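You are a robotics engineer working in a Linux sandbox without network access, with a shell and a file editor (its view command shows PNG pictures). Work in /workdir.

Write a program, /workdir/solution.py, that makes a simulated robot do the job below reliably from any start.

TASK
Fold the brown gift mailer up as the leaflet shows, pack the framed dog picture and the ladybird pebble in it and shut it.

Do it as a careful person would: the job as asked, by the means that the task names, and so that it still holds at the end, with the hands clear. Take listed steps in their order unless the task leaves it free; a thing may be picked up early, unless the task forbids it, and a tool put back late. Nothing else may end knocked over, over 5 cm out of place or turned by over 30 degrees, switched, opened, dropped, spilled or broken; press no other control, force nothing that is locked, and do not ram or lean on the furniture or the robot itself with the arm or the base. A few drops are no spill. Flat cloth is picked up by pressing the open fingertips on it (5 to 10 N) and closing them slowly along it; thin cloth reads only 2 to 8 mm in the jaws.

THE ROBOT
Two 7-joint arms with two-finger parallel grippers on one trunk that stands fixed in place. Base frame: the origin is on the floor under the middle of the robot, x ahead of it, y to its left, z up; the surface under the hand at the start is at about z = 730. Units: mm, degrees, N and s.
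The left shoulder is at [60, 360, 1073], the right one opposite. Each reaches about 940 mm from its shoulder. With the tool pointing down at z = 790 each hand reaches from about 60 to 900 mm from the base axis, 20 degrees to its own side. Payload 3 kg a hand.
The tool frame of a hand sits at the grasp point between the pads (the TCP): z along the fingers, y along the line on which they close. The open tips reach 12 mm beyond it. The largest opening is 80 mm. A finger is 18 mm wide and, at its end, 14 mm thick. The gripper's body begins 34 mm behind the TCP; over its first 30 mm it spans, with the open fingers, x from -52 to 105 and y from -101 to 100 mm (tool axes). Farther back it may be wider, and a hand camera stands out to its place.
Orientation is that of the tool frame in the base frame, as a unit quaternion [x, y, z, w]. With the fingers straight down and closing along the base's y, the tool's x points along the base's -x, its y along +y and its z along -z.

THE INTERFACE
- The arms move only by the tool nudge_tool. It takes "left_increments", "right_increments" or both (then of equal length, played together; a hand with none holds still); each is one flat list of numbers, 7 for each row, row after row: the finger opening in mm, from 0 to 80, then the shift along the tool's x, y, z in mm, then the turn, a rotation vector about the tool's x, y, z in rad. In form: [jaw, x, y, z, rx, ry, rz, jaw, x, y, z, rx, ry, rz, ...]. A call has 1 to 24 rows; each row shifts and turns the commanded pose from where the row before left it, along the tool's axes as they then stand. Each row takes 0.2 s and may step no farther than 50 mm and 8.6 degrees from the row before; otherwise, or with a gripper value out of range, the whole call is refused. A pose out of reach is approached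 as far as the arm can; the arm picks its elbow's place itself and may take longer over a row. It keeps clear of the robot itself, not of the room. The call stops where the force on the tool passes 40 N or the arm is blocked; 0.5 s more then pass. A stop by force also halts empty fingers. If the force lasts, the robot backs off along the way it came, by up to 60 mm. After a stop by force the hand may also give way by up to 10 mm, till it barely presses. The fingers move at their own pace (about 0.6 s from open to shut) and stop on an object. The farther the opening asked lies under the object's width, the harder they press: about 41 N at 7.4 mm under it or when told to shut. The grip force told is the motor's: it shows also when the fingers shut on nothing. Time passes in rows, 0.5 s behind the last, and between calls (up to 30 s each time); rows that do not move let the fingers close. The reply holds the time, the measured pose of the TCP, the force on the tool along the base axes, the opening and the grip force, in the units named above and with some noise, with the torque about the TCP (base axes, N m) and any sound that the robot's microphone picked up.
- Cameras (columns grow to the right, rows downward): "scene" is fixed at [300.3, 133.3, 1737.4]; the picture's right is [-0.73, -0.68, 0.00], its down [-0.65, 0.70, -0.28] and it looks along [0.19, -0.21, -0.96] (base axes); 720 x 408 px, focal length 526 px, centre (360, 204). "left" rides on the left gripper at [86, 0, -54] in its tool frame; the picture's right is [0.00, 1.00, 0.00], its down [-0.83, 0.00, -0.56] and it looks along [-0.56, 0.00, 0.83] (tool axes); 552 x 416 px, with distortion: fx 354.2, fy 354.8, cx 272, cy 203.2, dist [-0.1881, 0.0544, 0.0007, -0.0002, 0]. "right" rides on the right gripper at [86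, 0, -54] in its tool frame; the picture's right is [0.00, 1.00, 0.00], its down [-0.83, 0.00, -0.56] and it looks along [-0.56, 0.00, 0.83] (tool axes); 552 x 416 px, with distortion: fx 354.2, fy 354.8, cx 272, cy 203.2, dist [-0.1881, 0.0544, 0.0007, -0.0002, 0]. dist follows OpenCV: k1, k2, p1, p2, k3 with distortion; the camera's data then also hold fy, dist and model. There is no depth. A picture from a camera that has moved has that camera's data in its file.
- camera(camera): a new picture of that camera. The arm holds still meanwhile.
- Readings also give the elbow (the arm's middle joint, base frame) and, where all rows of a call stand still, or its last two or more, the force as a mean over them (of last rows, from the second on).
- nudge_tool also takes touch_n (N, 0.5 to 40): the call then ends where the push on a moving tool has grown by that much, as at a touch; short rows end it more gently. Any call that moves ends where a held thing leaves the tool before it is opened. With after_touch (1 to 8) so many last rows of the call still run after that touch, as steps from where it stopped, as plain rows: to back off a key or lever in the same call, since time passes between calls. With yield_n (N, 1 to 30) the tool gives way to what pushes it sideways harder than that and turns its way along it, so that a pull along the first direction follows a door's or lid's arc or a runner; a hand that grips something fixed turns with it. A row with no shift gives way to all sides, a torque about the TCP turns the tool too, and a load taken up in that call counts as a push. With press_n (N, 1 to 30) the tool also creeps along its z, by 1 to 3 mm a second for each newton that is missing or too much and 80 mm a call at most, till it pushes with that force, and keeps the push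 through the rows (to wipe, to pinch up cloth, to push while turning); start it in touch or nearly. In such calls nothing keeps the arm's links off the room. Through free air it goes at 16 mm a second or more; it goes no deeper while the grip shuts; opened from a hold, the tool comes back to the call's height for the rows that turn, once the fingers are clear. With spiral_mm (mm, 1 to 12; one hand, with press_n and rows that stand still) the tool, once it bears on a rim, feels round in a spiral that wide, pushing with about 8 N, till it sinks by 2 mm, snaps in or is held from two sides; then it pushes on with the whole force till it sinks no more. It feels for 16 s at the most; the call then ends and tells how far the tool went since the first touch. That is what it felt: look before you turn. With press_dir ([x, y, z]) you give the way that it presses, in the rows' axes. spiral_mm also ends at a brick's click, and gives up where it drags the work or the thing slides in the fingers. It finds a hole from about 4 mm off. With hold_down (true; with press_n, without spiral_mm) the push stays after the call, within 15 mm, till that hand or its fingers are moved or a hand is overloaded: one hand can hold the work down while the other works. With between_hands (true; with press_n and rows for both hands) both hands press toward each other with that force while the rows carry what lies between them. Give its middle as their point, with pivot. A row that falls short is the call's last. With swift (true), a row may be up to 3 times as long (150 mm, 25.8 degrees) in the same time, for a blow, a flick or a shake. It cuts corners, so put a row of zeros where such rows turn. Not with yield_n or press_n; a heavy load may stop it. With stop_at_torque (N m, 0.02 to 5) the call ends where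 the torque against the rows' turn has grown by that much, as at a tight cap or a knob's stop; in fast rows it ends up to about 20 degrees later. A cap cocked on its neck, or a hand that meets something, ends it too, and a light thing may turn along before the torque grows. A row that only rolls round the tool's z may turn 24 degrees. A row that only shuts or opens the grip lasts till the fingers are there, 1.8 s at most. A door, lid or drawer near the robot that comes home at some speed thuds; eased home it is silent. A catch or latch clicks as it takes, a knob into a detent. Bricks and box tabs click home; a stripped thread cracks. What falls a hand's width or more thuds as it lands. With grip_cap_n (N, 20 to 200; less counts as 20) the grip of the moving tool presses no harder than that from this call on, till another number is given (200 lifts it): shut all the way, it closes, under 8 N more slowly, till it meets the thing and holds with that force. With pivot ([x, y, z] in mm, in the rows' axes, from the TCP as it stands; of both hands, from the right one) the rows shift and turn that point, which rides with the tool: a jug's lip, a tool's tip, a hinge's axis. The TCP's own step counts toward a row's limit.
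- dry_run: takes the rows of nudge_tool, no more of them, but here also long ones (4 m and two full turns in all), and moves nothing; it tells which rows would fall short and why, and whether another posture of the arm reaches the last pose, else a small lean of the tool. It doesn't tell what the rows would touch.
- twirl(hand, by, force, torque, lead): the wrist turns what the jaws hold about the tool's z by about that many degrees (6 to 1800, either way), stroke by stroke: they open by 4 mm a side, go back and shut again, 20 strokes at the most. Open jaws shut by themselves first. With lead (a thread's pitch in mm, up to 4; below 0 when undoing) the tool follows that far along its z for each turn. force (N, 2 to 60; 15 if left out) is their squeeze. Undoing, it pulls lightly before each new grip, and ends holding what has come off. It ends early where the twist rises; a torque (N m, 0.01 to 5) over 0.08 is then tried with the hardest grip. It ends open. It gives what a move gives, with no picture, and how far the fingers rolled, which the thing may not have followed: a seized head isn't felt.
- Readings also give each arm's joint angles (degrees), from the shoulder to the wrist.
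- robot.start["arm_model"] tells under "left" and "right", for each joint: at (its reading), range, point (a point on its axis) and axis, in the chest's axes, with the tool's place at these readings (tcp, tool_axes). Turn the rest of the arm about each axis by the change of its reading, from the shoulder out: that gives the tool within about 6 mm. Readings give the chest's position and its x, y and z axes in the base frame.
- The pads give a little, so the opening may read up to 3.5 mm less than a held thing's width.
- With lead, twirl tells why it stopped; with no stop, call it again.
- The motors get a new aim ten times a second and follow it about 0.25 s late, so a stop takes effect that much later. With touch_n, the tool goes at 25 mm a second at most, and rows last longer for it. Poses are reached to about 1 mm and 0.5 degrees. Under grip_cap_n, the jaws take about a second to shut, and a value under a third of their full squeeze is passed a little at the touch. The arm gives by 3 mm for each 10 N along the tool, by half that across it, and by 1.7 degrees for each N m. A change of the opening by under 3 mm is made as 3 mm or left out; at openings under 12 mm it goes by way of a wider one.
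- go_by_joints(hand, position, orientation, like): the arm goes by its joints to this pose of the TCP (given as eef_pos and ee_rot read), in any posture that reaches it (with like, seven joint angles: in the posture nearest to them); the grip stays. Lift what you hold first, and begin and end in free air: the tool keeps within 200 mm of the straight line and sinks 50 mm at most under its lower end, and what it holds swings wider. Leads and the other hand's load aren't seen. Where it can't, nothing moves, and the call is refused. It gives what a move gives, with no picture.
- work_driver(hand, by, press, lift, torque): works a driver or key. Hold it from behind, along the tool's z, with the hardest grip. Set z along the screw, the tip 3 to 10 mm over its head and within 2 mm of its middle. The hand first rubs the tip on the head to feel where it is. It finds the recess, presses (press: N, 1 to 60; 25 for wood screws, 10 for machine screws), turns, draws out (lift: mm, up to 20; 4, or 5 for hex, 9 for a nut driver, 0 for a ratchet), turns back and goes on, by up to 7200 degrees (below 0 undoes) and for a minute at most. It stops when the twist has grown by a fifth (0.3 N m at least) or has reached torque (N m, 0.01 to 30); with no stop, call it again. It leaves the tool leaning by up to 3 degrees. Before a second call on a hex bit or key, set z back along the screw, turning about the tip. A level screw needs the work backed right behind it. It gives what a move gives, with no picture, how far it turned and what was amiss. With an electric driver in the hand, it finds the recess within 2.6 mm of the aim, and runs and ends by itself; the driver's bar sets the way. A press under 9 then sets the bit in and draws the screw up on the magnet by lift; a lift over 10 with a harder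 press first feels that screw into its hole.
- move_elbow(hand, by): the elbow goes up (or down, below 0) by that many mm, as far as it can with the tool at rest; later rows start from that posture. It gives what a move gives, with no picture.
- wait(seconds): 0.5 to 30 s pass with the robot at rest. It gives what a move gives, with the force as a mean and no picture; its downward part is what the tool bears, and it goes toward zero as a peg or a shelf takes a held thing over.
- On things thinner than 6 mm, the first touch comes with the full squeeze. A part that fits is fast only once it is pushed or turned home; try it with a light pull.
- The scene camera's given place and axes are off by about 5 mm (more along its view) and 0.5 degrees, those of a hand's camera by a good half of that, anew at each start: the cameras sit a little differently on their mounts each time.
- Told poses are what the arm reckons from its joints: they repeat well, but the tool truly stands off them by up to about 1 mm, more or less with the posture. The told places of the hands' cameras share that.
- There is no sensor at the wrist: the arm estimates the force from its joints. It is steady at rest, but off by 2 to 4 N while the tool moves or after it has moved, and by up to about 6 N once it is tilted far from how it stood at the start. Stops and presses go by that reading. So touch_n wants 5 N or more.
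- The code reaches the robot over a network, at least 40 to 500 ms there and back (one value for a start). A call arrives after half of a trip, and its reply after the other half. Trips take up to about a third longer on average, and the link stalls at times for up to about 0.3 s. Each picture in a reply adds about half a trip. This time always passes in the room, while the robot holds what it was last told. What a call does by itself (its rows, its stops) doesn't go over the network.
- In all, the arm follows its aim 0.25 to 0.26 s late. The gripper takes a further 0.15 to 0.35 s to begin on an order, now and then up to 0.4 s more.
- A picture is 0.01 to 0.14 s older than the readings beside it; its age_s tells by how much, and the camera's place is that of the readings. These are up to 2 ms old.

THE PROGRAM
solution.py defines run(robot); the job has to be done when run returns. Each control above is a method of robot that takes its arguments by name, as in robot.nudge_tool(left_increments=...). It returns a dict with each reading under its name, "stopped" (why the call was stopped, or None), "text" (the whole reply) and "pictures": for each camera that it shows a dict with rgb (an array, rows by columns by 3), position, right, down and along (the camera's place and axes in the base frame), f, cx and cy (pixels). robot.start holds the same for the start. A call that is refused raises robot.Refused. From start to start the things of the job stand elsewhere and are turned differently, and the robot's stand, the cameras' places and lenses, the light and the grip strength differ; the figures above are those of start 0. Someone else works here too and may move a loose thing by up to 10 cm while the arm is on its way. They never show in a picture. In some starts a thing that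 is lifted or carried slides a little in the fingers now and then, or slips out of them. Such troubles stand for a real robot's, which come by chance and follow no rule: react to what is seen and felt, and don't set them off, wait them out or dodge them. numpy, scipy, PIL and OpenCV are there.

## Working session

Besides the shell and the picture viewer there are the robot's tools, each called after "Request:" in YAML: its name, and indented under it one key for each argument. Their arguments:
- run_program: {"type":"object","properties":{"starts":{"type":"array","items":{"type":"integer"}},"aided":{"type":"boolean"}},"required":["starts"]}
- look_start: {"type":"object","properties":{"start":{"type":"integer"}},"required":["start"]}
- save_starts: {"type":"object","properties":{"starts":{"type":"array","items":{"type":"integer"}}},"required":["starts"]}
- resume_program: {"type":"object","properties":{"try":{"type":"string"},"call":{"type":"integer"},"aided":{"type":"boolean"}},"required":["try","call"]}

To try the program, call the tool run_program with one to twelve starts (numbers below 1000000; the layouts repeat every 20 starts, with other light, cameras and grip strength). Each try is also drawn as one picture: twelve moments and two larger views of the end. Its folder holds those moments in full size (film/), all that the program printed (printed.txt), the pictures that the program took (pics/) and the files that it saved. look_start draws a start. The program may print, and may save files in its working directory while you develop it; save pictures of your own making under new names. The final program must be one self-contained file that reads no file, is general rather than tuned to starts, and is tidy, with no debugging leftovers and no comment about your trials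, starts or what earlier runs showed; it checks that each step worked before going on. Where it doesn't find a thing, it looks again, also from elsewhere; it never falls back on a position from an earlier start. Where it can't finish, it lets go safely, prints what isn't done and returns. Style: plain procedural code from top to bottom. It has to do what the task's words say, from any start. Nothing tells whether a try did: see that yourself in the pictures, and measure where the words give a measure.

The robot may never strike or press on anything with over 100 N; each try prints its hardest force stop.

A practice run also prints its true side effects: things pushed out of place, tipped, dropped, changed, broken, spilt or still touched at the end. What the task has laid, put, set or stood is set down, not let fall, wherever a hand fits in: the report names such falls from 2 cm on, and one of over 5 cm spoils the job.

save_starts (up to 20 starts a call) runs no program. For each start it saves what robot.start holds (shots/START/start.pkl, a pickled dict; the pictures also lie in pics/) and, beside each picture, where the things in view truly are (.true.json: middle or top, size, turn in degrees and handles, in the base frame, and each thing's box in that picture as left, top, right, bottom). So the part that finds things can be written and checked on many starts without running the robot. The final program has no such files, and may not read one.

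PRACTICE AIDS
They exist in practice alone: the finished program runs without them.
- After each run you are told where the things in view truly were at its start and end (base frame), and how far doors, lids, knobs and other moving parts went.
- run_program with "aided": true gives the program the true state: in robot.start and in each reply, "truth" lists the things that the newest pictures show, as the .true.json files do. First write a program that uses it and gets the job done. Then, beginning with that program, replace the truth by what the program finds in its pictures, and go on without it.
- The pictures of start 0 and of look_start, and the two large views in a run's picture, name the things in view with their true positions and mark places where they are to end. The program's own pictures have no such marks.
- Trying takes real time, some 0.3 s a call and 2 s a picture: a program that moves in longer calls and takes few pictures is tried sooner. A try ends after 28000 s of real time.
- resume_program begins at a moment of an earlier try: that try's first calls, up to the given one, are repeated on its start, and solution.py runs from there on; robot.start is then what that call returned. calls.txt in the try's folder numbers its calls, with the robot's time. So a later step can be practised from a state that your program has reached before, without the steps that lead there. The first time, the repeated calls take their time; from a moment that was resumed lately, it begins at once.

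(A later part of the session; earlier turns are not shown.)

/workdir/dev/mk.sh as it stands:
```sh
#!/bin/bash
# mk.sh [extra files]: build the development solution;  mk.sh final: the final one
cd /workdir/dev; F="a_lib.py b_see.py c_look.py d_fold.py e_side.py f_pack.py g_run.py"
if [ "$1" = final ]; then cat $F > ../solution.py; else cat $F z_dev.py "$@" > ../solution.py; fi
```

```bash
cd /workdir/dev; cat fake.py; cat kin.py | head -120
```

```text
"""Kinematic stand-in: python3 fake.py START  (runs ../solution.py, reports conflicts)."""
import os, sys, json, pickle, numpy as np, io, contextlib
from kin import *
import model
class Fake:
    class Refused(Exception): pass
    def __init__(s,start,mailer=None):
        s.start=pickle.load(open(f'/workdir/shots/{start}/start.pkl','rb'))
        s.q={h:np.array(s.start[h+'_joint angles']) for h in ('left','right')}
        if os.environ.get('Q'):
            v=np.array(os.environ['Q'].split(),float); s.q={'left':v[:7],'right':v[7:]}
        s.jaw={'left':80.,'right':80.}
        s.cmd={h:fk(h,s.q[h])[:2] for h in s.q}
        seen={}
        for c in ('scene','left','right'):
            for t in json.load(open(f'/workdir/shots/{start}/pics/000_{c}.true.json'))['things']: seen[t['name']]=t
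        if mailer: seen['brown gift mailer'].update(centre=[mailer[0],mailer[1],731],yaw=mailer[2])
        if os.environ.get('FROM'):
            d=json.load(open(os.environ['FROM']))
        s.rows=0; s.segs=[]; s.cur={}; s.truth=list(seen.values()); s.n=0; s.G=None; s.extra=None; s.start={**s.start,**{k:v for k,v in s.reply().items() if k!='pictures'}}
    def reply(s):
        r={'stopped':None,'text':'heard: click','truth':s.truth,'pictures':{},'time':0}
        for h in s.q:
            p,R=fk(h,s.q[h])[:2]
            r.update({h+'_eef_pos':list(p),h+'_ee_rot':list(Rot.from_matrix(R).as_quat()),h+'_ft_force':[0,0,0],h+'_opening':s.jaw[h],h+'_joint angles':list(s.q[h]),h+'_grasp_force':0})
        return r
    def nudge_tool(s,left_increments=None,right_increments=None,**kw):
        s.n+=1
        inc={h:np.reshape(v,(-1,7)) for h,v in (('left',left_increments),('right',right_increments)) if v is not None}
        n=len(next(iter(inc.values()))); worst={}
        s.rows+=n
        def low(k,v,i,x=''):
            if k not in worst or v<worst[k][0]: worst[k]=(v,i+1,x)
        for i in range(n):
            for h,a in inc.items():
                p,R=s.cmd[h]; row=a[i]
                assert np.linalg.norm(row[1:4])<=50 and np.linalg.norm(row[4:])<=np.radians(8.6)
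                s.cmd[h]=(p+R@row[1:4],R@Rot.from_rotvec(row[4:]).as_matrix()); s.jaw[h]=row[0]
                s.q[h],e=ik(h,s.q[h],*s.cmd[h]); low(h+' ik',-e*300,i); m=margin(h,s.q[h]); low(h+' joint',m[0],i,m[1])
                p,R=s.cmd[h]; P=hand_points(p,R,s.jaw[h]); body=P[((P-p)@R[:,2])<-30]; low(h+' table',body[:,2].min()-730,i)
            for h in s.cur:
                s.cur[h].append(s.cmd[h]+(s.jaw[h],s.q[OTHER[h]].copy(),s.jaw[OTHER[h]]))
            low('wall',wall_gap(s.q['left']),i)
            g,gh=arms_gap(s.q,s.jaw); low('arms',g,i); low('hands',gh,i,PARTS[0])
            ang=s.G.get('ANG')
            if ang is not None:
                o,M=s.G['box_frame']()
                for h in s.q:
                    p,R=s.cmd[h]
                    for d,k,part in model.clear(M.T@(p-o),M.T@R,s.jaw[h],ang):
                        if d<8 and part and not part.startswith(('tip','fing')): low(h+' '+part+'/'+k+' pan',d,i)
        lim={'wall':15,'ik':-1,'joint':6,'table':6,'arms':int(os.environ.get('ARMS',45)),'hands':12,'pan':8}
        bad={k:(round(float(v[0])),)+v[1:] for k,v in worst.items() if v[0]<lim.get(k.split()[-1],2)}
        bad={k:v for k,v in bad.items() if not (k=='arms' and v[0]>=30 or k=='hands' and v[0]>=3)}
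        if bad or os.environ.get('V')=='2':
            import traceback
            ln=[f'{f.name}:{f.lineno}' for f in traceback.extract_stack() if f.filename.endswith('solution.py') and f.name!='go'][:3]
            print('call',s.n,ln[-2:],bad,*[s.q[h].round().astype(int).tolist() for h in inc],file=sys.stderr)
        return s.reply()
    def go_by_joints(s,hand,position,orientation,like):
        s.n+=1; h=hand; p=np.array(position); R=Rot.from_quat(orientation).as_matrix()
        q,e=nearest(h,like,p,R); q0=s.q[h].copy(); p0=fk(h,q0)[0]; bad={}
        if e>0.003: print('call',s.n,'joints refused',file=sys.stderr); raise s.Refused()
        dev=0; gap=(999,999); low=999; pan=(999,)
        for t in np.linspace(0,1,12):
            s.q[h]=q0+(q-q0)*t; pp,RR=fk(h,s.q[h])[:2]; dev=max(dev,np.linalg.norm(pp-p0-(p-p0)*t))
            gap=np.minimum(gap,arms_gap(s.q,s.jaw)); low=min(low,hand_points(pp,RR,s.jaw[h])[:,2].min()-730)
            if s.G.get('ANG') is not None:
                o,M=s.G['box_frame'](); pan=min(pan,model.clear(M.T@(pp-o),M.T@RR,s.jaw[h],s.G['ANG'])[0])
        s.cmd[h]=(p,R)
        import traceback
        s.cur[h]=[(p,R,s.jaw[h],s.q[OTHER[h]].copy(),s.jaw[OTHER[h]])]
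        s.segs.append((h,[f.name for f in traceback.extract_stack() if f.filename.endswith('solution.py')][-2],list(like),s.cur[h]))
        if wall_gap(s.q['left'])<15: print('call',s.n,'wall',wall_gap(s.q['left']),file=sys.stderr)
        if os.environ.get('V') or gap[0]<50 or gap[1]<25 or low<40 or pan[0]<25: print('call',s.n,'joints',h,q.round().astype(int),'swing',round(np.abs(q-q0).max()),'dev',round(dev),'gap',np.round(gap),'low',round(low),pan,file=sys.stderr)
        return s.reply()
    def camera(s,camera): return s.reply()
    def wait(s,seconds): return s.reply()
EDGE={**dict.fromkeys((2,5,8,9,18,19),240),**dict.fromkeys((0,1,3,7,11,12,13,15,17),290),**dict.fromkeys((4,10,16),340),6:395,14:395}
if __name__=='__main__':
    k=int(sys.argv[1]); r=Fake(k); first,last=[int(v) for v in os.environ.get('STEPS','0 99').split()]
    src=''.join(open(f).read() for f in 'a_lib.py b_see.py c_look.py d_fold.py e_side.py f_pack.py g_run.py'.split())
    open('/workdir/tmp/fake_solution.py','w').write(src)
    G={}; exec(compile(src,'solution.py','exec'),G); r.G=G; S=G['S']; T={t['name']:t for t in r.truth}
    m=T['brown gift mailer']; M=[float(x) for x in sys.argv[2:5]] or [*m['centre'][:2],m['yaw']]
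    def thing(views,name,floor=0):
        if S.get('put') is not None: return S.pop('put')
        if name in S['things']: return S['things'][name]
        t=[x for n,x in T.items() if name in n][0]; return np.array([*t['centre'][:2],t['yaw']])
    fp=G['free_place']
    def free_place(s,name): S['put']=fp(s,name); return S['put']
    G.update(photo=lambda s:None,search_mailer=lambda v:G['set_box'](*M),fit_mailer=lambda *a,**k:1,scan_fold=lambda *a:None,table_edge=lambda v:EDGE[k],find_thing=thing,require=lambda *a:None,free_place=free_place)
    G['begin'](r); done=G['steps']()
    if first:
        S['edge']=EDGE[k]; S['things']={n:np.array([EDGE[k]+180,y,0.]) for n,y in (('picture',-395),('pebble',395))}
        S['folds'].update(front=75*(first>3),back=80*(first>4)); G['set_box'](*(G['work_place']() if first>4 else M))
        if first>7: S['locked'].add('front')
    for i,(what,step,*arg) in enumerate(done):
        if first<=i<=last:
            try: step(*arg)
            except G['Trouble'] as e: print('TROUBLE',what,e); break
    pickle.dump(r.segs,open('/workdir/tmp/segs_%s.pkl'%k,'wb'))
    print('start',k,'calls',r.n,'rows',r.rows)
"""Offline arm kinematics, hand and mailer geometry."""
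import numpy as np, pickle
from scipy.spatial.transform import Rotation as Rot
AM=pickle.load(open('/workdir/shots/0/start.pkl','rb'))['arm_model']
CH=np.array([0,0,1073.2])
A={h:{k:np.array(v,float) for k,v in AM[h].items()} for h in AM}
def _r(a,t):
    K=np.array([[0,-a[2],a[1]],[a[2],0,-a[0]],[-a[1],a[0],0]]); return np.eye(3)+np.sin(t)*K+(1-np.cos(t))*K@K
for h in A: A[h]['axis']/=np.linalg.norm(A[h]['axis'],axis=1)[:,None]
def fk(h,q):
    m=A[h]; R=np.eye(3); t=CH.copy(); pts=[]; axs=[]
    for i in range(7):
        p=R@m['point'][i]+t; a=R@m['axis'][i]; pts.append(p); axs.append(a)
        Ri=_r(a,np.radians(q[i]-m['at'][i])); t=Ri@(t-p)+p; R=Ri@R
    return R@m['tcp']+t, R@m['tool_axes'].T, np.array(pts), np.array(axs)
def ik(h,q,p,R,it=30):
    q=np.array(q,float); lo,hi=A[h]['range'].T
    for k in range(it):
        pc,Rc,pts,axs=fk(h,q)
        e=np.r_[(p-pc)/300,Rot.from_matrix(R@Rc.T).as_rotvec()]
        if np.linalg.norm(e)<2e-4: break
        J=np.vstack([np.cross(axs,pc-pts).T/300,axs.T])
        w=np.ones(7)
        for _ in range(3):
            Jw=J*w; dq=w*(Jw.T@np.linalg.solve(Jw@Jw.T+1e-4*np.eye(6),e))
            qn=q+np.degrees(dq); bad=((qn<lo)|(qn>hi))&(w>0)
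            if not bad.any(): break
            w[bad]=0
        s=min(1,0.3/max(1e-9,np.abs(dq).max()))
        q=np.clip(q+np.degrees(dq)*s,lo,hi)
    return q,np.linalg.norm(e)
def margin(h,q):
    lo,hi=A[h]['range'].T; m=np.minimum(q-lo,hi-q); return m.min(),int(m.argmin())+1
def seg(a,b,n): return a+(b-a)*np.linspace(0,1,n)[:,None]
def arm_spheres(h,q):
    p,R,pts,axs=fk(h,q)
    z=R[:,2]; y5=axs[5]*(1 if h=='right' else -1)
    n=np.cross(axs[4],axs[5]); wr=pts[4]+axs[4]*((pts[5]-pts[4])@axs[4]); f=axs[4]*np.sign((wr-pts[3])@axs[4])
    P=[seg(pts[0],pts[3],6),seg(pts[3]-60*axs[3],pts[3]+60*axs[3],3),seg(wr-330*f,wr-200*f,4),seg(wr-190*f+30*y5,wr-110*f+80*y5,3),seg(wr-110*f+80*y5,wr-50*f+85*y5,3),
       seg(wr-10*y5,wr+80*y5,4),seg(wr,p-207*z,3),seg(p-255*z,p-130*z,4)]
    r=[70,62,58,42,36,52,48,46]
    return np.vstack(P),np.concatenate([[x]*len(y) for x,y in zip(r,P)])
def hand_boxes(jaw):
    j=jaw/2
    B=[((0,0,-52),(23,102,17)),((0,0,-88),(28,101,22)),((-41,0,-63),(11,18,19)),((92,0,-66),(17,15,17)),((57,0,-84),(30,6,12)),((0,0,-180),(43,43,75))]
    for s in (1,-1):
        B+=[((0,s*(j+7),3),(9,7,9)),((0,s*(j+12),-11),(10,8,5)),((0,s*(j+17),-25),(10.5,9.5,10))]
    return np.array([b[0] for b in B],float),np.array([b[1] for b in B],float)
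NAMES=['body','body','block','camera','rod','wrist','tip+','fing+','fing+','tip-','fing-','fing-']
def hand_dist(P,p,R,jaw):
    c,s=hand_boxes(jaw); Q=(P-p)@R
    d=np.abs(Q[:,None,:]-c)-s
    D=np.linalg.norm(np.maximum(d,0),axis=2)+np.minimum(d.max(2),0)
    k=5; rr=np.hypot(Q[:,0],Q[:,1])-44; zz=np.abs(Q[:,2]+180)-75
    D[:,k]=np.hypot(np.maximum(rr,0),np.maximum(zz,0))+np.minimum(np.maximum(rr,zz),0)
    return D
def hand_points(p,R,jaw):
    c,s=hand_boxes(jaw); out=[]
    for k,(ci,si) in enumerate(zip(c,s)):
        if k==5:
            t=np.linspace(0,6.28,17); out.append(np.array([[44*np.cos(a),44*np.sin(a),z] for a in t for z in (-110,-140,-180,-220)])); continue
        g=np.stack(np.meshgrid(*[np.linspace(-x,x,max(2,int(x/7)+1)) for x in si]),-1).reshape(-1,3)
        out.append(ci+g[(np.abs(g)>=si-1e-6).sum(1)>=1])
    return p+np.vstack(out)@R.T
PARTS=['']
def arms_gap(qs,jaws):
    F={h:fk(h,qs[h]) for h in qs}; SP={h:arm_spheres(h,qs[h]) for h in qs}
    a,b=SP['left'],SP['right']
    g=(np.linalg.norm(a[0][:,None]-b[0],axis=2)-a[1][:,None]-b[1]).min()
    for h,o in (('left','right'),('right','left')):
        g=min(g,25+(hand_dist(SP[o][0],F[h][0],F[h][1],jaws[h]).min(1)-SP[o][1]).min())
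    D1=hand_dist(hand_points(F['left'][0],F['left'][1],jaws['left']),F['right'][0],F['right'][1],jaws['right']).min(0)
    D2=hand_dist(hand_points(F['right'][0],F['right'][1],jaws['right']),F['left'][0],F['left'][1],jaws['left']).min(0)
    global PARTS; PARTS[0]='L'+NAMES[D2.argmin()]+'-R'+NAMES[D1.argmin()]
    return g,min(D1.min(),D2.min())
def track(h,q,p,R):
    p0,R0=fk(h,q)[:2]; rv=Rot.from_matrix(R0.T@R).as_rotvec()
    n=int(max(np.linalg.norm(p-p0)/45,np.linalg.norm(rv)/0.14))+1
    for i in range(1,n+1): q,e=ik(h,q,p0+(p-p0)*i/n,R0@Rot.from_rotvec(rv*i/n).as_matrix())
    return q,e
def nullvec(h,q):
    pc,Rc,pts,axs=fk(h,q); J=np.vstack([np.cross(axs,pc-pts).T/300,axs.T]); return np.linalg.svd(J)[2][-1]
def family(h,q,p,R,step=6):
    """postures along the self-motion through q"""
    out=[q]
    for sg in (1,-1):
        c=q.copy(); n0=sg*nullvec(h,q); part=[]
        for _ in range(70):
            n=nullvec(h,c); n*=np.sign(n@n0); n0=n
            c2,e=ik(h,c+step*n,p,R)
            if e>1e-3 or margin(h,c2)[0]<0.5 or np.linalg.norm(c2-c)<1: break
            c=c2; part.append(c)
        out=out+part if sg==1 else part[::-1]+out
    return out
def nearest(h,like,p,R):
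    like=np.array(like,float); best=None; rng=np.random.default_rng(0)
    for k in range(6):
        q,e=ik(h,like+(k>0)*rng.normal(0,25,7),p,R,80)
        if e>1e-3: continue
        for _ in range(40):
            n=nullvec(h,q); t=np.clip((like-q)@n,-8,8)
            if abs(t)<0.3: break
            q2,e2=ik(h,q+t*n,p,R)
            if e2>1e-3: break
            q=q2
        if best is None or np.linalg.norm(q-like)<np.linalg.norm(best-like): best=q
        if k>=1 and np.linalg.norm(best-like)<50: break
    return (best,0) if best is not None else (like,1)

OTHER={'left':'right','right':'left'}
def wall_gap(q):
    P,r=arm_spheres('left',q); return 577-(P[:,1]+r).max()
```

```bash
cd /workdir/dev; time (for k in 13 12; do (timeout 550 python3 fake.py $k > /workdir/tmp/fake_$k.txt 2>&1 &) ; done; sleep 1; while pgrep -f fake.py >/dev/null; do sleep 2; done); cat /workdir/tmp/fake_13.txt /workdir/tmp/fake_12.txt
```

```text
start 13 calls 231 rows 1566
call 21 ['fold_front:673'] {'right ik': (-36, 19, '')} [157, -21, -130, 158, -3, -17, -202]
TROUBLE fold the front wall a hand fell short
start 12 calls 21 rows 126
real	0m13.124s
user	0m0.028s
sys	0m0.039s
```

```bash
cd /workdir/dev; ./mk.sh; (for k in 0 1 2 3 4 5 6 7 8 9 10 11 14 15 16 17 18 19; do echo $k; done | xargs -P2 -I{} sh -c 'OMP_NUM_THREADS=1 python3 fake.py {} > /workdir/tmp/fake_{}.txt 2>&1'); for k in 0 1 2 3 4 5 6 7 8 9 10 11 14 15 16 17 18 19; do cat /workdir/tmp/fake_$k.txt; done
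```

```text
start 0 calls 231 rows 1567
start 1 calls 231 rows 1576
start 2 calls 238 rows 1632
start 3 calls 231 rows 1574
call 22 ['fold_front:680'] {'arms': (26, 4, '')} [28, 49, -4, 95, 10, 67, 7]
call 23 ['fold_front:683', 'lift_front:644'] {'arms': (12, 1, '')} [43, 33, 7, 127, -6, 22, -25]
call 24 ['fold_front:683', 'lift_front:646'] {'arms': (24, 1, '')} [43, 35, 7, 126, -6, 21, -25]
call 25 ['fold_front:683', 'lift_front:649'] {'arms': (27, 1, '')} [45, 34, 7, 128, -6, 19, -22]
call 26 ['fold_front:687'] {'arms': (23, 24, '')} [56, 33, -9, 125, -18, 16, -14]
call 27 ['fold_front:689'] {'arms': (27, 1, '')} [60, 15, -9, 132, -18, 28, -13]
call 29 joints left [ 20 -12 -12 134   6  57 -85] swing 93 dev 31 gap [44. 22.] low 89 (999,)
start 4 calls 232 rows 1586
call 29 joints left [ 21 -29 -11 149   3  58 -80] swing 94 dev 40 gap [67. 25.] low 90 (999,)
start 5 calls 237 rows 1611
call 23 ['fold_front:683', 'lift_front:644'] {'arms': (15, 1, '')} [40, 30, 7, 133, -6, 19, -27]
call 24 ['fold_front:683', 'lift_front:646'] {'arms': (24, 1, '')} [41, 32, 7, 132, -6, 17, -27]
call 25 ['fold_front:683', 'lift_front:649'] {'arms': (27, 1, '')} [43, 31, 7, 134, -6, 15, -24]
call 26 ['fold_front:687'] {'arms': (23, 24, '')} [56, 31, -12, 131, -19, 13, -15]
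call 27 ['fold_front:689'] {'arms': (27, 1, '')} [61, 12, -12, 138, -19, 26, -13]
call 29 joints right [ 21 -13 -12 135   6  57 -85] swing 95 dev 36 gap [48. 24.] low 90 (999,)
start 6 calls 231 rows 1575
start 7 calls 231 rows 1577
start 8 calls 238 rows 1617
start 9 calls 237 rows 1613
start 10 calls 232 rows 1579
call 26 ['fold_front:687'] {'arms': (2, 24, '')} [-6, 24, 20, 149, 26, -1, -156]
call 27 ['fold_front:689'] {'arms': (8, 1, '')} [-19, -3, 31, 158, 32, 17, -160]
call 29 joints right [ 26 -14  -5 136   8  55 -73] swing 138 dev 40 gap [45. 42.] low 89 (999,)
start 11 calls 232 rows 1594
start 14 calls 232 rows 1583
call 21 joints left [ 21 -28 -11 148   3  58 -81] swing 96 dev 28 gap [68. 20.] low 90 (999,)
start 15 calls 224 rows 1543
start 16 calls 231 rows 1582
call 26 ['fold_front:687'] {'arms': (25, 24, '')} [6, 25, 16, 146, 19, -1, -143]
start 17 calls 232 rows 1593
start 18 calls 237 rows 1604
start 19 calls 238 rows 1622
```

Request:
run_program:
  starts: [13]
  aided: true

```text
start 13: the program ran to its end; ended at 453 s after 194 calls; force stops 0; side effects: none; picture: runs/049_start13/film.png
truly, at the start (base frame, mm): brown gift mailer middle [452.0, -41.0, 731.0], turned -94.0 degrees; framed dog picture middle [523.0, -290.0, 738.0], turned -141.0 degrees; brown gift mailer inside top [456.0, -41.0, 733.0], turned -94.0 degrees; ladybird pebble middle [536.0, 242.0, 740.0], turned -96.0 degrees; brown gift mailer right inner wall middle [438.0, -218.0, 731.0], turned to -0.0 degrees (shut 90.0, open 0.0); brown gift mailer left lid wing middle [619.0, 40.0, 731.0], turned to 0.0 degrees (shut 90.0, open 0.0); brown gift mailer right wall top middle [441.0, -187.0, 731.0], turned to -0.0 degrees (shut 90.0, open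 0.0); brown gift mailer left back ear middle [539.0, 55.0, 731.0], turned to 0.0 degrees (shut 90.0, open 0.0); brown gift mailer right outer wall middle [443.0, -154.0, 731.0], turned to -0.0 degrees (shut 90.0, open 0.0); brown gift mailer right back ear middle [523.0, -149.0, 731.0], turned to 0.0 degrees (shut 90.0, open 0.0); brown gift mailer left inner wall middle [465.0, 136.0, 731.0], turned to -0.0 degrees (shut 90.0, open 0.0); brown gift mailer left wall top middle [463.0, 104.0, 731.0], turned to -0.0 degrees (shut 90.0, open 0.0); brown gift mailer left outer wall middle [460.0, 72.0, 731.0], turned to -0.0 degrees (shut 90.0, open 0.0); brown gift mailer right lid wing middle [605.0, -146.0, 731.0], turned to 0.0 degrees (shut 90.0, open 0.0); brown gift mailer right front ear middle [365.0, -137.0, 731.0], turned to -0.0 degrees (shut 90.0, open 0.0); mailer leaflet middle [871.0, 3.0, 863.0], turned -89.0 degrees
truly, at the end (base frame, mm): brown gift mailer middle [438.0, -3.0, 731.0], turned -89.0 degrees; framed dog picture middle [469.0, -394.0, 738.0], turned 180.0 degrees; brown gift mailer inside top [442.0, -2.0, 733.0], turned -89.0 degrees; ladybird pebble middle [478.0, 396.0, 740.0], turned -1.0 degrees; brown gift mailer right front ear middle [402.0, -82.0, 765.0], turned to 93.1 degrees (shut 90.0, open 0.0); brown gift mailer right lid wing middle [511.0, -95.0, 839.0], turned to 0.0 degrees (shut 90.0, open 0.0); brown gift mailer tuck flap middle [521.0, -1.0, 913.0], turned to 0.1 degrees (shut 90.0, open 0.0); brown gift mailer lid middle [510.0, -1.0, 838.0], turned to 3.4 degrees (shut 90.0, open 0.0); brown gift mailer front wall middle [378.0, -4.0, 760.0], turned to 74.3 degrees (shut 90.0, open 0.0); brown gift mailer right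 back ear middle [475.0, -82.0, 764.0], turned to 89.9 degrees (shut 90.0, open 0.0); brown gift mailer right outer wall middle [440.0, -115.0, 732.0], turned to 0.6 degrees (shut 90.0, open 0.0); brown gift mailer right wall top middle [440.0, -148.0, 732.0], turned to -0.3 degrees (shut 90.0, open 0.0); brown gift mailer back wall middle [496.0, -2.0, 760.0], turned to 77.6 degrees (shut 90.0, open 0.0); brown gift mailer right inner wall middle [441.0, -180.0, 732.0], turned to 0.3 degrees (shut 90.0, open 0.0); brown gift mailer left inner wall middle [436.0, 90.0, 794.0], turned to 68.9 degrees (shut 90.0, open 0.0); brown gift mailer left front ear middle [399.0, 77.0, 765.0], turned to 89.6 degrees (shut 90.0, open 0.0)
truly, parts that move: brown gift mailer right inner wall turns from 90 (shut) to 0 (open) degrees: -0 at the start, -0 to 0.9 on the way, 0.3 at the end; brown gift mailer left lid wing turns from 90 (shut) to 0 (open) degrees: 0 at the start, 0 to 0.1 on the way, 0.1 at the end; brown gift mailer right wall top turns from 90 (shut) to 0 (open) degrees: -0 at the start, -0.5 to 0.4 on the way, -0.3 at the end; brown gift mailer left back ear turns from 90 (shut) to 0 (open) degrees: 0 at the start, -1.1 to 160.4 on the way, 85.6 at the end; brown gift mailer right outer wall turns from 90 (shut) to 0 (open) degrees: -0 at the start, -1.2 to 0.7 on the way, 0.6 at the end; brown gift mailer right back ear turns from 90 (shut) to 0 (open) degrees: 0 at the start, -5.1 to 162.2 on the way, 89.9 at the end; brown gift mailer left inner wall turns from 90 (shut) to 0 (open) degrees: -0 at the start, -0 to 118.9 on the way, 68.9 at the end; brown gift mailer left wall top turns from 90 (shut) to 0 (open) degrees: -0 at the start, -0 to 72.1 on the way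, 39.5 at the end
TROUBLE 7 lock the left side call 161 the left outer panel stands at only 16 degrees ['fold_side:948', 'check_fold:539']
TROUBLE 7 lock the left side call 189 the tab of the left side did not click into its slot ['fold_side:949', 'close_side:935']
GAVE UP
```

View /workdir/runs/049_start13/film.png

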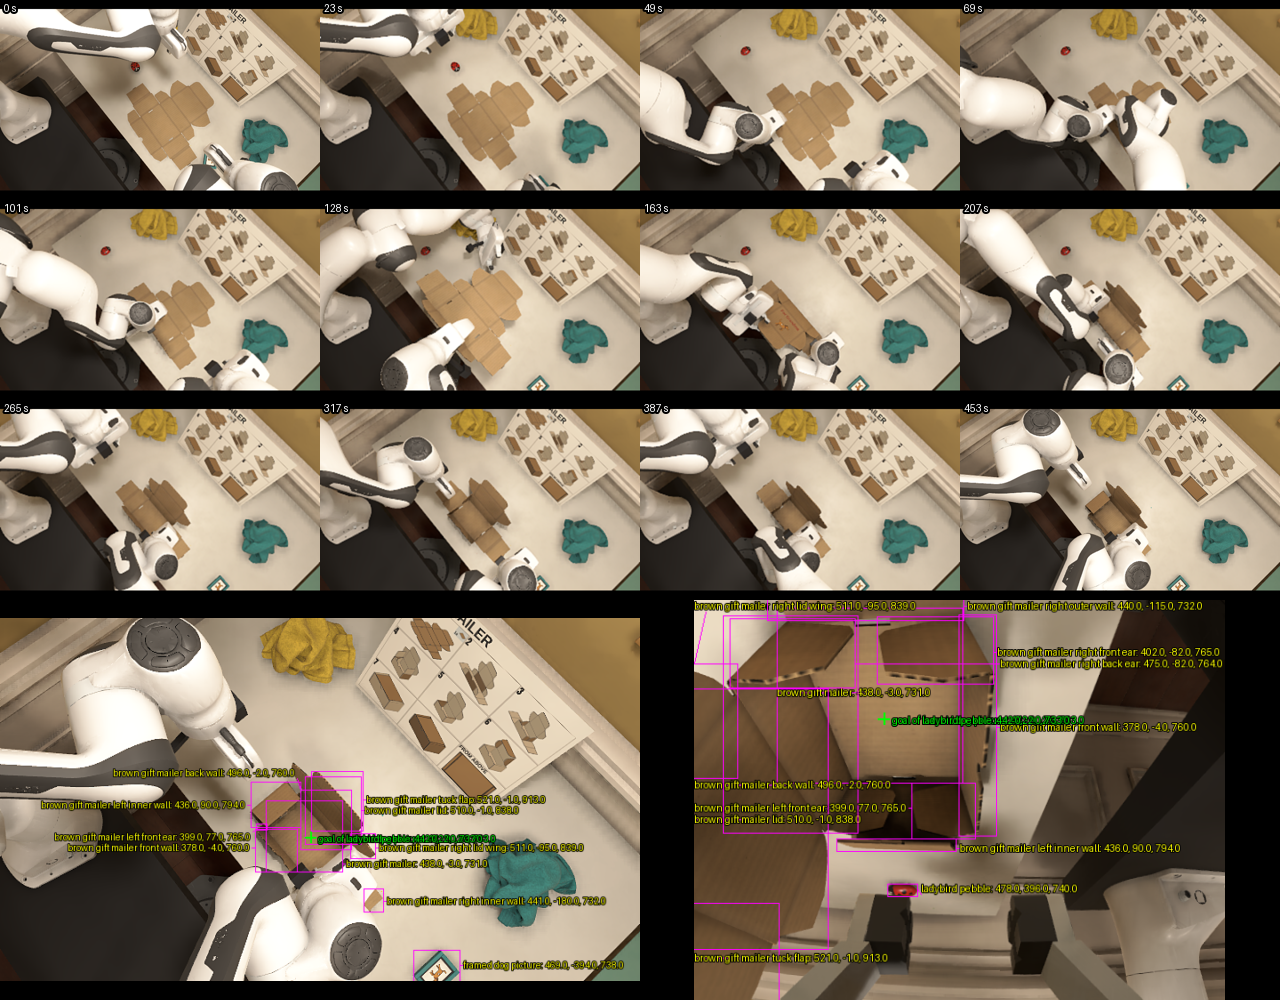

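```bash
cd /workdir/runs/049_start13; ls; grep -E "^==|fit|thing|cam|TROUBLE|STOP" trace.txt | cut -c1-260
```

```text
calls.txt
film
film.png
log.pkl
pics
printed.txt
solution.py
state0.pkl
state1.pkl
state2.pkl
state3.pkl
state4.pkl
state5.pkl
state6.pkl
state7.pkl
trace.txt
== 0 find the mailer from call 0
#2 cam right survey:546>photo:290 T[452, -41, 731] y-94 t0  dog[523, -290, 738]/-141/0 pebble[536, 242, 740]/-96/0
#3 cam left survey:546>photo:290 T[452, -41, 731] y-94 t0  dog[523, -290, 738]/-141/0 pebble[536, 242, 740]/-96/0
#5 cam right survey:548>photo:290 T[452, -41, 731] y-94 t0  dog[523, -290, 738]/-141/0 pebble[536, 242, 740]/-96/0
#6 cam left survey:548>photo:290 T[452, -41, 731] y-94 t0  dog[523, -290, 738]/-141/0 pebble[536, 242, 740]/-96/0
   fit 0.95 [451.8 -41.  -94.2]  {'right': array([-2.4,  0.2,  2.2, -0.2,  0.3, -0.2]), 'left': array([-0.8, -1.2,  0.2, -0.2,  0.1, -0.1])}
   thing picture [ 526.3 -291.1   39.3]
   thing pebble [533.8 242.9  83.5]
== 1 move the picture aside from call 6
#8 cam right set_aside:613>pick:585>photo:290 T[452, -41, 731] y-94 t0  dog[523, -290, 738]/-141/0 pebble[536, 242, 740]/-96/0
   thing picture [ 524.5 -290.    39.1]
#14 cam right set_aside:618>photo:290 T[452, -41, 731] y-94 t0  dog[469, -394, 738]/180/0 pebble[536, 242, 740]/-96/0
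   thing picture [ 470.2 -395.4    0.1]
== 2 move the pebble aside from call 16
#18 cam left set_aside:613>pick:585>photo:290 T[452, -41, 731] y-94 t0  dog[469, -394, 738]/180/0 pebble[536, 242, 740]/-96/0
   thing pebble [536.7 249.   85.3]
#24 cam left set_aside:618>photo:290 T[452, -41, 731] y-94 t0  dog[469, -394, 738]/180/0 pebble[478, 396, 740]/-1/0
   thing pebble [473.7 397.5 168.9]
== 3 fold the front wall from call 26
#28 cam right fold_front:665>locate:530>photo:290 T[452, -41, 731] y-94 t0  dog[469, -394, 738]/180/0 pebble[478, 396, 740]/-1/0
#29 cam left fold_front:665>locate:530>photo:290 T[452, -41, 731] y-94 t0  dog[469, -394, 738]/180/0 pebble[478, 396, 740]/-1/0
   fit 0.95 [451.6 -40.9 -94.2]  
   fit 0.95 [451.6 -41.  -94.2]  
#32 cam left fold_front:674>photo:290 T[452, -41, 731] y-94 t0  dog[469, -394, 738]/180/0 pebble[478, 396, 740]/-1/0
   fit 0.54 [450.8 -40.6 -94.1]  
#44 cam right fold_front:691>check_fold:538>locate:530>photo:290 T[455, -41, 732] y-95 t0 front=74 dog[469, -394, 738]/180/0 pebble[478, 396, 740]/-1/0
#45 cam left fold_front:691>check_fold:538>locate:530>photo:290 T[455, -41, 732] y-95 t0 front=74 dog[469, -394, 738]/180/0 pebble[478, 396, 740]/-1/0
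   fit 0.96 [455.3 -40.6 -95.1] front=74 
   fit 0.96 [455.3 -40.6 -95.1] front=74 
== 4 fold the back wall from call 45
#47 cam right fold_back:749>locate:530>photo:290 T[455, -41, 732] y-95 t0 front=74 dog[469, -394, 738]/180/0 pebble[478, 396, 740]/-1/0
#48 cam left fold_back:749>locate:530>photo:290 T[455, -41, 732] y-95 t0 front=74 dog[469, -394, 738]/180/0 pebble[478, 396, 740]/-1/0
   fit 0.96 [455.1 -40.6 -95.1] front=74 
   fit 0.96 [455.1 -40.6 -95.1] front=74 
#55 cam left fold_back:752>place_mailer:735>locate:530>photo:290 T[440, 0, 732] y-90 t0 front=74 dog[469, -394, 738]/180/0 pebble[478, 396, 740]/-1/0
#56 cam right fold_back:752>place_mailer:735>locate:530>photo:290 T[440, 0, 732] y-90 t0 front=74 dog[469, -394, 738]/180/0 pebble[478, 396, 740]/-1/0
   fit 0.96 [439.8   0.5 -90.1] front=75 
   fit 0.96 [439.8   0.5 -90.1] front=75 
#81 cam right fold_back:790>check_fold:538>locate:530>photo:290 T[436, 0, 732] y-90 t0 lid=4 dog[469, -394, 738]/180/0 pebble[478, 396, 740]/-1/0
#82 cam left fold_back:790>check_fold:538>locate:530>photo:290 T[436, 0, 732] y-90 t0 lid=4 dog[469, -394, 738]/180/0 pebble[478, 396, 740]/-1/0
   fit 0.89 [436.3   0.1 -89.6] front=74 back=81 lid=3 
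   fit 0.89 [436.3   0.1 -89.6] front=74 back=81 lid=3 
== 5 fold the right ears from call 82
#84 cam right fold_ears:859>locate:530>photo:290 T[436, 0, 732] y-90 t0 lid=4 dog[469, -394, 738]/180/0 pebble[478, 396, 740]/-1/0
#85 cam left fold_ears:859>locate:530>photo:290 T[436, 0, 732] y-90 t0 lid=4 dog[469, -394, 738]/180/0 pebble[478, 396, 740]/-1/0
   fit 0.89 [436.2   0.2 -89.6] front=74 back=81 lid=3 
#92 cam right fold_ears:861>hold_front:815>locate:530>photo:290 T[436, 1, 732] y-90 t0 back=76 front=88 lid=4 dog[469, -394, 738]/180/0 pebble[478, 396, 740]/-1/0
   fit 0.72 [436.    0.9 -89.7] front=89 back=78 
#110 cam right fold_ears:866>locate:530>photo:290 T[436, 1, 731] y-90 t0 lid=4 Rbackear=90 Rfrontear=93 dog[469, -394, 738]/180/0 pebble[478, 396, 740]/-1/0
#111 cam left fold_ears:866>locate:530>photo:290 T[436, 1, 731] y-90 t0 lid=4 Rbackear=90 Rfrontear=93 dog[469, -394, 738]/180/0 pebble[478, 396, 740]/-1/0
   fit 0.86 [435.6   1.2 -89.7] front=75 back=68 lid=3 Rfrontear=93 Rbackear=94 
   fit 0.86 [435.6   1.1 -89.6] front=75 back=67 lid=3 Rfrontear=94 Rbackear=96 
== 6 fold the left ears from call 111
#113 cam right fold_ears:859>locate:530>photo:290 T[436, 1, 731] y-90 t0 lid=4 Rbackear=90 Rfrontear=93 dog[469, -394, 738]/180/0 pebble[478, 396, 740]/-1/0
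#114 cam left fold_ears:859>locate:530>photo:290 T[436, 1, 731] y-90 t0 lid=4 Rbackear=90 Rfrontear=93 dog[469, -394, 738]/180/0 pebble[478, 396, 740]/-1/0
   fit 0.86 [435.6   1.1 -89.6] front=75 back=67 lid=3 Rfrontear=95 Rbackear=96 
#121 cam left fold_ears:861>hold_front:815>locate:530>photo:290 T[436, 1, 732] y-89 t0 back=68 front=89 lid=3 Rbackear=90 Rfrontear=93 dog[469, -394, 738]/180/0 pebble[478, 396, 740]/-1/0
   fit 0.75 [436.    1.2 -89.3] front=89 back=69 Rfrontear=95 Rbackear=96 
#139 cam right fold_ears:866>locate:530>photo:290 T[436, 1, 731] y-90 t0 Lbackear=90 Lfrontear=93 lid=3 Rbackear=90 Rfrontear=93 dog[469, -394, 738]/180/0 pebble[478, 396, 740]/-1/0
#140 cam left fold_ears:866>locate:530>photo:290 T[436, 1, 731] y-90 t0 Lbackear=90 Lfrontear=93 lid=3 Rbackear=90 Rfrontear=93 dog[469, -394, 738]/180/0 pebble[478, 396, 740]/-1/0
   fit 0.86 [435.5   1.  -89.4] front=75 back=67 lid=3 Rfrontear=96 Rbackear=97 Lfrontear=93 Lbackear=94 
   fit 0.87 [435.5   1.  -89.4] front=75 back=67 lid=3 Rfrontear=97 Rbackear=97 Lfrontear=94 Lbackear=95 
== 7 lock the left side from call 140
#142 cam right fold_side:941>locate:530>photo:290 T[436, 1, 731] y-90 t0 Lbackear=90 Lfrontear=93 lid=3 Rbackear=90 Rfrontear=93 dog[469, -394, 738]/180/0 pebble[478, 396, 740]/-1/0
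#143 cam left fold_side:941>locate:530>photo:290 T[436, 1, 731] y-90 t0 Lbackear=90 Lfrontear=93 lid=3 Rbackear=90 Rfrontear=93 dog[469, -394, 738]/180/0 pebble[478, 396, 740]/-1/0
   fit 0.86 [435.3   0.7 -89.5] front=75 back=67 lid=3 Rfrontear=99 Rbackear=97 Lfrontear=95 Lbackear=95 
   fit 0.86 [435.3   0.7 -89.5] front=75 back=67 lid=3 Rfrontear=100 Rbackear=97 Lfrontear=96 Lbackear=96 
#150 cam left fold_side:943>hold_front:815>locate:530>photo:290 T[437, 0, 732] y-89 t0 back=68 front=88 Lbackear=90 Lfrontear=93 lid=3 Rbackear=90 Rfrontear=93 dog[469, -394, 738]/180/0 pebble[478, 396, 740]/-1/0
   fit 0.79 [436.6  -0.4 -89.4] front=88 back=68 Rfrontear=100 Rbackear=97 Lfrontear=96 Lbackear=96 
#161 cam left fold_side:948>check_fold:538>locate:530>photo:290 T[437, 0, 732] y-90 t0 back=80 front=88 Lbackear=90 Lfrontear=93 Louter=36 lid=4 Rbackear=90 Rfrontear=93 dog[469, -394, 738]/180/0 pebble[478, 396, 740]/-1/0
   fit 0.68 [436.9  -0.5 -89.6] front=88 back=81 lid=4 Rfrontear=100 Rbackear=99 Lfrontear=96 Lbackear=96 Louter=39 Ltop=-4 
   fit 0.60 [435.9  -0.6 -89.4] front=89 back=79 lid=5 Rfrontear=101 Rbackear=100 Lfrontear=96 Lbackear=96 Louter=16 Ltop=-7 
TROUBLE 7 lock the left side call 161 the left outer panel stands at only 16 degrees ['fold_side:948', 'check_fold:539']
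#162 cam scene  T[437, 0, 732] y-90 t0 back=80 front=88 Lbackear=90 Lfrontear=93 Louter=36 lid=4 Rbackear=90 Rfrontear=93 dog[469, -394, 738]/180/0 pebble[478, 396, 740]/-1/0
#167 cam right fold_side:941>locate:530>photo:290 T[437, 0, 731] y-90 t0 Lbackear=90 Lfrontear=93 Louter=36 lid=4 Rbackear=90 Rfrontear=93 dog[469, -394, 738]/180/0 pebble[478, 396, 740]/-1/0
#168 cam left fold_side:941>locate:530>photo:290 T[437, 0, 731] y-90 t0 Lbackear=90 Lfrontear=93 Louter=36 lid=4 Rbackear=90 Rfrontear=93 dog[469, -394, 738]/180/0 pebble[478, 396, 740]/-1/0
   fit 0.75 [436.7   0.2 -89.5] front=75 back=79 lid=4 Rfrontear=102 Rbackear=100 Lfrontear=97 Lbackear=96 Louter=18 Ltop=-10 
   fit 0.89 [436.8   0.2 -89.5] front=75 back=79 lid=3 Rfrontear=103 Rbackear=101 Lfrontear=97 Lbackear=96 Louter=39 Ltop=-4 
#175 cam left fold_side:943>hold_front:815>locate:530>photo:290 T[438, -1, 732] y-89 t0 back=77 front=88 Lbackear=90 Lfrontear=93 Louter=36 lid=4 Rbackear=90 Rfrontear=93 dog[469, -394, 738]/180/0 pebble[478, 396, 740]/-1/0
   fit 0.70 [438.1  -2.3 -89.3] front=88 back=78 lid=3 Rfrontear=103 Rbackear=101 Lfrontear=97 Lbackear=96 Louter=38 Ltop=-4 
#180 t409 nudge fold_side:949>close_side:928  |l tip[-76. -1.8 22.9] F[ 0 2 -1] o15.8 g3 q[ 26 26 9 140 -16 15 50] STOP stopped in row 17 (left hand): the held thing left the tool; the commanded pose is now the measured one || T[438, -3, 732] y-90 t0 back=79 f
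#181 t412 nudge fold_side:949>close_side:928  |r tip[ 52.2 -52.2 41. ] F[ 2 -2 1] o2.8 g30 q[ -6 32 50 148 55 -9 -110] |l tip[-77.9 -0.8 25. ] F[ 0 1 -2] o11.8 g3 q[ 25 25 10 140 -16 15 49] STOP stopped in row 5 (left hand): the held thing left the tool; the c
#183 t419 nudge fold_side:949>close_side:930  |l tip[-80.3 -0.1 18.6] F[-1 -1 5] o9.1 g10 q[ 27 26 8 140 -17 14 50] STOP stopped in row 19 (left hand): the held thing left the tool; the commanded pose is now the measured one || T[438, -2, 732] y-90 t0 back=80 
TROUBLE 7 lock the left side call 189 the tab of the left side did not click into its slot ['fold_side:949', 'close_side:935']
#190 cam scene  T[437, -2, 731] y-90 t0 back=79 front=88 Lfrontear=90 Linner=69 Ltop=40 Rbackear=90 Rfrontear=93 dog[469, -394, 738]/180/0 pebble[478, 396, 740]/-1/0
```

```bash
cd /workdir/runs/049_start13; awk '/^#(14[4-9]|15[0-9]|160|17[0-9]|18[0-9]) /' trace.txt | grep -v " cam " | sed 's/dog\[.*//; s/; the commanded pose is now the measured one//; s/Rbackear=90 Rfrontear=93//' | cut -c1-420
```

```text
#144 t329 nudge fold_side:943>hold_front:807  |r tip[ 90.4 -62.4 124.4] F[ 1 -2 -1] o43.6 g0 q[ 25 1 16 156 -10 20 -41]  || T[436, 1, 731] y-90 t0 back=67 front=74 Lbackear=90 Lfrontear=93 lid=3  
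#145 t331 go_by fold_side:943>hold_front:808>ready:197  |r tip[ 89.3 -61.5 125.3] F[ 1 -1 -1] o43.6 g0 q[ 25 1 16 156 -10 20 -41]  || T[436, 1, 731] y-90 t0 back=67 front=74 Lbackear=90 Lfrontear=93 lid=3  
#146 t332 nudge fold_side:943>hold_front:809  |r tip[ 53.8 -62.8 85.6] F[ 0 -2 -1] o43.6 g0 q[ -7 18 54 152 58 0 -106]  || T[436, 1, 731] y-90 t0 back=67 front=74 Lbackear=90 Lfrontear=93 lid=3  
#147 t336 nudge fold_side:943>hold_front:811  |r tip[ 55.5 -51.5 41.8] F[-2 -1 2] o2.8 g30 q[ -6 31 50 149 54 -9 -109]  || T[436, 0, 732] y-89 t0 back=68 front=88 Lbackear=90 Lfrontear=93 lid=3  
#148 t336 nudge fold_side:943>hold_front:812  |r tip[ 55.4 -51.5 41.8] F[-4 0 8] o2.8 g30 q[ -6 32 51 149 54 -9 -109]  || T[436, 0, 732] y-89 t0 back=68 front=88 Lbackear=90 Lfrontear=93 lid=3  
#149 t337 nudge fold_side:943>hold_front:815>locate:526>retire:506  |l tip[-225.6 5.5 319.9] F[1 1 0] o79.7 g0 q[ 20 -26 -4 148 7 57 -77]  || T[437, 0, 732] y-89 t0 back=68 front=88 Lbackear=90 Lfrontear=93 lid=3  
#151 t340 go_by fold_side:945>raise_side:897>ready:197  |l tip[-186.9 -14. 143.6] F[1 1 1] o79.7 g0 q[ 43 -4 -24 157 66 33 -40]  || T[437, 0, 732] y-90 t0 back=68 front=88 Lfrontear=93  
#152 t342 nudge fold_side:945>raise_side:899  |r tip[ 53.6 -53.9 99.8] F[ 1 -3 -2] o2.8 g30 q[ -2 13 48 152 57 6 -103] |l tip[-187.9 -13.9 43.3] F[1 1 2] o79.7 g0 q[ 42 18 -21 149 91 36 -63]  || T[427, 0, 761] y-90 t34 back=68 front=55 Lbackear=90 Lfrontear=93  
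#153 t344 nudge fold_side:945>raise_side:901  |l tip[-161.9 -14.1 33.7] F[1 0 0] o79.7 g0 q[ 45 20 -20 147 96 36 -64]  || T[427, 0, 761] y-90 t34 back=68 front=55 Lbackear=90 Lfrontear=93  
#154 t346 nudge fold_side:945>raise_side:902  |r tip[ 53. -52.9 41.3] F[ 4 -2 13] o2.8 g30 q[ -5 31 50 148 56 -8 -110]  || T[437, 1, 731] y-90 t0 back=68 front=88 Lbackear=90 Lfrontear=93 Linner=4 Louter=8 Ltop=4  
#155 t352 nudge fold_side:945>raise_side:905  |l tip[-181.9 -14. 72.7] F[1 0 2] o65.8 g0 q[ 40 12 -19 152 86 34 -57]  || T[437, 1, 732] y-90 t0 back=68 front=88 Lbackear=90 Lfrontear=93 Louter=36  
#156 t353 nudge fold_side:945>raise_side:906  |l tip[-201.9 -14.6 183.1] F[1 2 1] o79.8 g0 q[ 39 -13 -24 159 52 34 -28]  || T[437, 1, 731] y-90 t0 back=68 front=88 Lbackear=90 Lfrontear=93 lid=3  
#157 t359 nudge fold_side:947>right_back:912  |l tip[-53. 110.8 216.4] F[1 1 1] o0.0 g23 q[ 41 12 -9 120 3 47 31]  || T[437, 1, 732] y-90 t0 back=81 front=88 Lfrontear=93 lid=4  
#158 t361 nudge fold_side:947>right_back:912  |l tip[-239.1 19.9 240.3] F[2 1 1] o80.0 g0 q[ 34 -17 -17 150 -7 46 23]  || T[437, 1, 731] y-90 t0 back=80 front=88 Lbackear=90 Lfrontear=93 Louter=36 lid=4  
#159 t365 go_by fold_side:948>check_fold:538>locate:526>retire:505>ready:197  |l tip[-224.3 6.3 320.2] F[2 2 0] o80.0 g0 q[ 20 -26 -4 147 7 57 -77]  || T[437, 0, 732] y-90 t0 back=80 front=88 Lbackear=90 Lfrontear=93 Louter=36 lid=4  
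#160 t366 nudge fold_side:948>check_fold:538>locate:526>retire:506  |l tip[-225.4 5.2 320.3] F[2 1 0] o80.0 g0 q[ 20 -26 -4 147 7 57 -77]  || T[437, 0, 732] y-90 t0 back=80 front=88 Lbackear=90 Lfrontear=93 Louter=36 lid=4  
#170 t382 go_by fold_side:943>hold_front:808>ready:197  |r tip[ 90.4 -61.2 125.1] F[1 0 0] o43.9 g0 q[ 24 1 16 156 -10 20 -40]  || T[437, 0, 731] y-90 t0 back=79 front=74 Lbackear=90 Lfrontear=93 lid=4  
#171 t383 nudge fold_side:943>hold_front:809  |r tip[ 53.6 -62.9 85.7] F[ 2 1 -1] o43.9 g0 q[ -7 18 54 152 59 1 -107]  || T[437, 0, 731] y-90 t0 back=79 front=74 Lbackear=90 Lfrontear=93 lid=4  
#172 t386 nudge fold_side:943>hold_front:811  |r tip[ 53.6 -51.9 42.1] F[ 0 -1 4] o2.8 g30 q[ -5 31 50 148 56 -8 -110]  || T[437, -1, 731] y-89 t0 back=77 front=88 Lbackear=90 Lfrontear=93 Louter=36 lid=4  
#173 t387 nudge fold_side:943>hold_front:812  |r tip[ 53.5 -51.9 42. ] F[-3 -3 15] o2.8 g30 q[ -6 31 50 148 55 -8 -110]  || T[438, -1, 732] y-89 t0 back=77 front=88 Lbackear=90 Lfrontear=93 Louter=36 lid=4  
#174 t388 nudge fold_side:943>hold_front:815>locate:526>retire:506  |l tip[-225.7 4.8 320.5] F[1 2 1] o80.0 g0 q[ 20 -26 -4 147 7 57 -77]  || T[438, -1, 732] y-89 t0 back=77 front=88 Lbackear=90 Lfrontear=93 Louter=36 lid=4  
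#176 t391 go_by fold_side:949>close_side:920>ready:197  |l tip[-274.3 -13.8 142.5] F[1 1 2] o80.0 g0 q[ 48 -10 -40 162 32 26 -19]  || T[438, -1, 732] y-89 t0 back=77 front=88 Lbackear=90 Lfrontear=93 lid=4  
#177 t392 nudge fold_side:949>close_side:921  |l tip[-273.6 -14. 43.2] F[1 2 1] o80.0 g0 q[ 52 18 -36 153 79 30 -57]  || T[438, -2, 732] y-89 t0 back=77 front=88 Lfrontear=93 lid=4  
#178 t399 nudge fold_side:949>close_side:927  |l tip[-86. -14.9 75.9] F[2 0 2] o80.0 g0 q[ 45 15 -6 146 5 20 35]  || T[438, -2, 732] y-90 t0 front=88 Lbackear=92 Lfrontear=93 Linner=25 Louter=90 Ltop=53 lid=4  
#179 t405 nudge fold_side:949>close_side:927  |l tip[-69.5 -2.1 21.6] F[3 2 1] o32.3 g1 q[ 26 26 9 139 -16 15 50]  || T[438, -2, 732] y-89 t0 back=78 front=88 Lbackear=91 Lfrontear=93 Linner=84 Louter=89 Ltop=68  
#180 t409 nudge fold_side:949>close_side:928  |l tip[-76. -1.8 22.9] F[ 0 2 -1] o15.8 g3 q[ 26 26 9 140 -16 15 50] STOP stopped in row 17 (left hand): the held thing left the tool || T[438, -3, 732] y-90 t0 back=79 front=88 Lbackear=91 Lfrontear=92 Linner=108 Louter=90 Ltop=62  
#181 t412 nudge fold_side:949>close_side:928  |r tip[ 52.2 -52.2 41. ] F[ 2 -2 1] o2.8 g30 q[ -6 32 50 148 55 -9 -110] |l tip[-77.9 -0.8 25. ] F[ 0 1 -2] o11.8 g3 q[ 25 25 10 140 -16 15 49] STOP stopped in row 5 (left hand): the held thing left the tool || T[439, -3, 732] y-90 t1 back=79 front=88 Lbackear=90 Lfrontear=90 Linner=114 Louter=90 Ltop=61  
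#182 t414 nudge fold_side:949>close_side:928  |r tip[ 51.5 -53.1 40.8] F[0 1 5] o2.8 g30 q[ -6 32 50 148 55 -9 -109] |l tip[-79. -0.7 27.5] F[ 0 1 -1] o10.1 g3 q[ 25 25 10 140 -15 15 49]  || T[438, -3, 732] y-90 t1 back=80 front=89 Lbackear=90 Lfrontear=90 Linner=119 Louter=90 Ltop=59  
#183 t419 nudge fold_side:949>close_side:930  |l tip[-80.3 -0.1 18.6] F[-1 -1 5] o9.1 g10 q[ 27 26 8 140 -17 14 50] STOP stopped in row 19 (left hand): the held thing left the tool || T[438, -2, 732] y-90 t0 back=80 front=88 Lbackear=90 Lfrontear=90 Linner=117 Louter=90 Ltop=63  
#184 t420 nudge fold_side:949>close_side:930  |r tip[ 50.9 -53. 40.2] F[-4 3 5] o2.8 g30 q[ -5 31 50 148 55 -8 -109] |l tip[-79.7 0.1 18.3] F[-6 -3 26] o11.0 g6 q[ 26 26 8 140 -17 14 50]  || T[438, -2, 731] y-90 t0 back=80 front=88 Lbackear=90 Lfrontear=90 Linner=112 Louter=90 Ltop=66  
#185 t425 nudge fold_side:949>close_side:930  |l tip[-79.4 -0.6 18. ] F[-4 -7 27] o10.2 g6 q[ 26 26 8 140 -16 14 50]  || T[438, -2, 731] y-90 t0 back=81 front=88 Lbackear=90 Lfrontear=90 Linner=109 Louter=90 Ltop=70  
#186 t430 nudge fold_side:949>close_side:930  |l tip[-79.4 -0.3 17.8] F[-6 -6 24] o10.4 g4 q[ 26 26 8 140 -16 14 50]  || T[438, -2, 731] y-90 t0 back=81 front=88 Lbackear=90 Lfrontear=90 Linner=107 Louter=90 Ltop=72  
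#187 t435 nudge fold_side:949>close_side:930  |l tip[-79.8 -1.4 18.3] F[-4 -4 25] o8.9 g30 q[ 26 26 8 140 -16 14 49]  || T[438, -3, 731] y-90 t0 back=81 front=88 Lbackear=90 Lfrontear=90 Linner=113 Louter=90 Ltop=67  
#188 t440 nudge fold_side:949>close_side:930  |l tip[-79.4 -0.4 17.8] F[-5 -6 24] o10.6 g6 q[ 26 26 8 140 -16 13 50]  || T[438, -2, 731] y-90 t0 back=81 front=88 Lbackear=90 Lfrontear=90 Linner=108 Louter=90 Ltop=70  
#189 t444 nudge fold_side:949>close_side:933  |l tip[-189.4 -10.5 148.9] F[ 2 0 -1] o80.0 g0 q[ 12 -4 13 156 3 29 24]  || T[437, -2, 732] y-90 t0 back=80 front=88 Lfrontear=90 Linner=69 Ltop=40  
```

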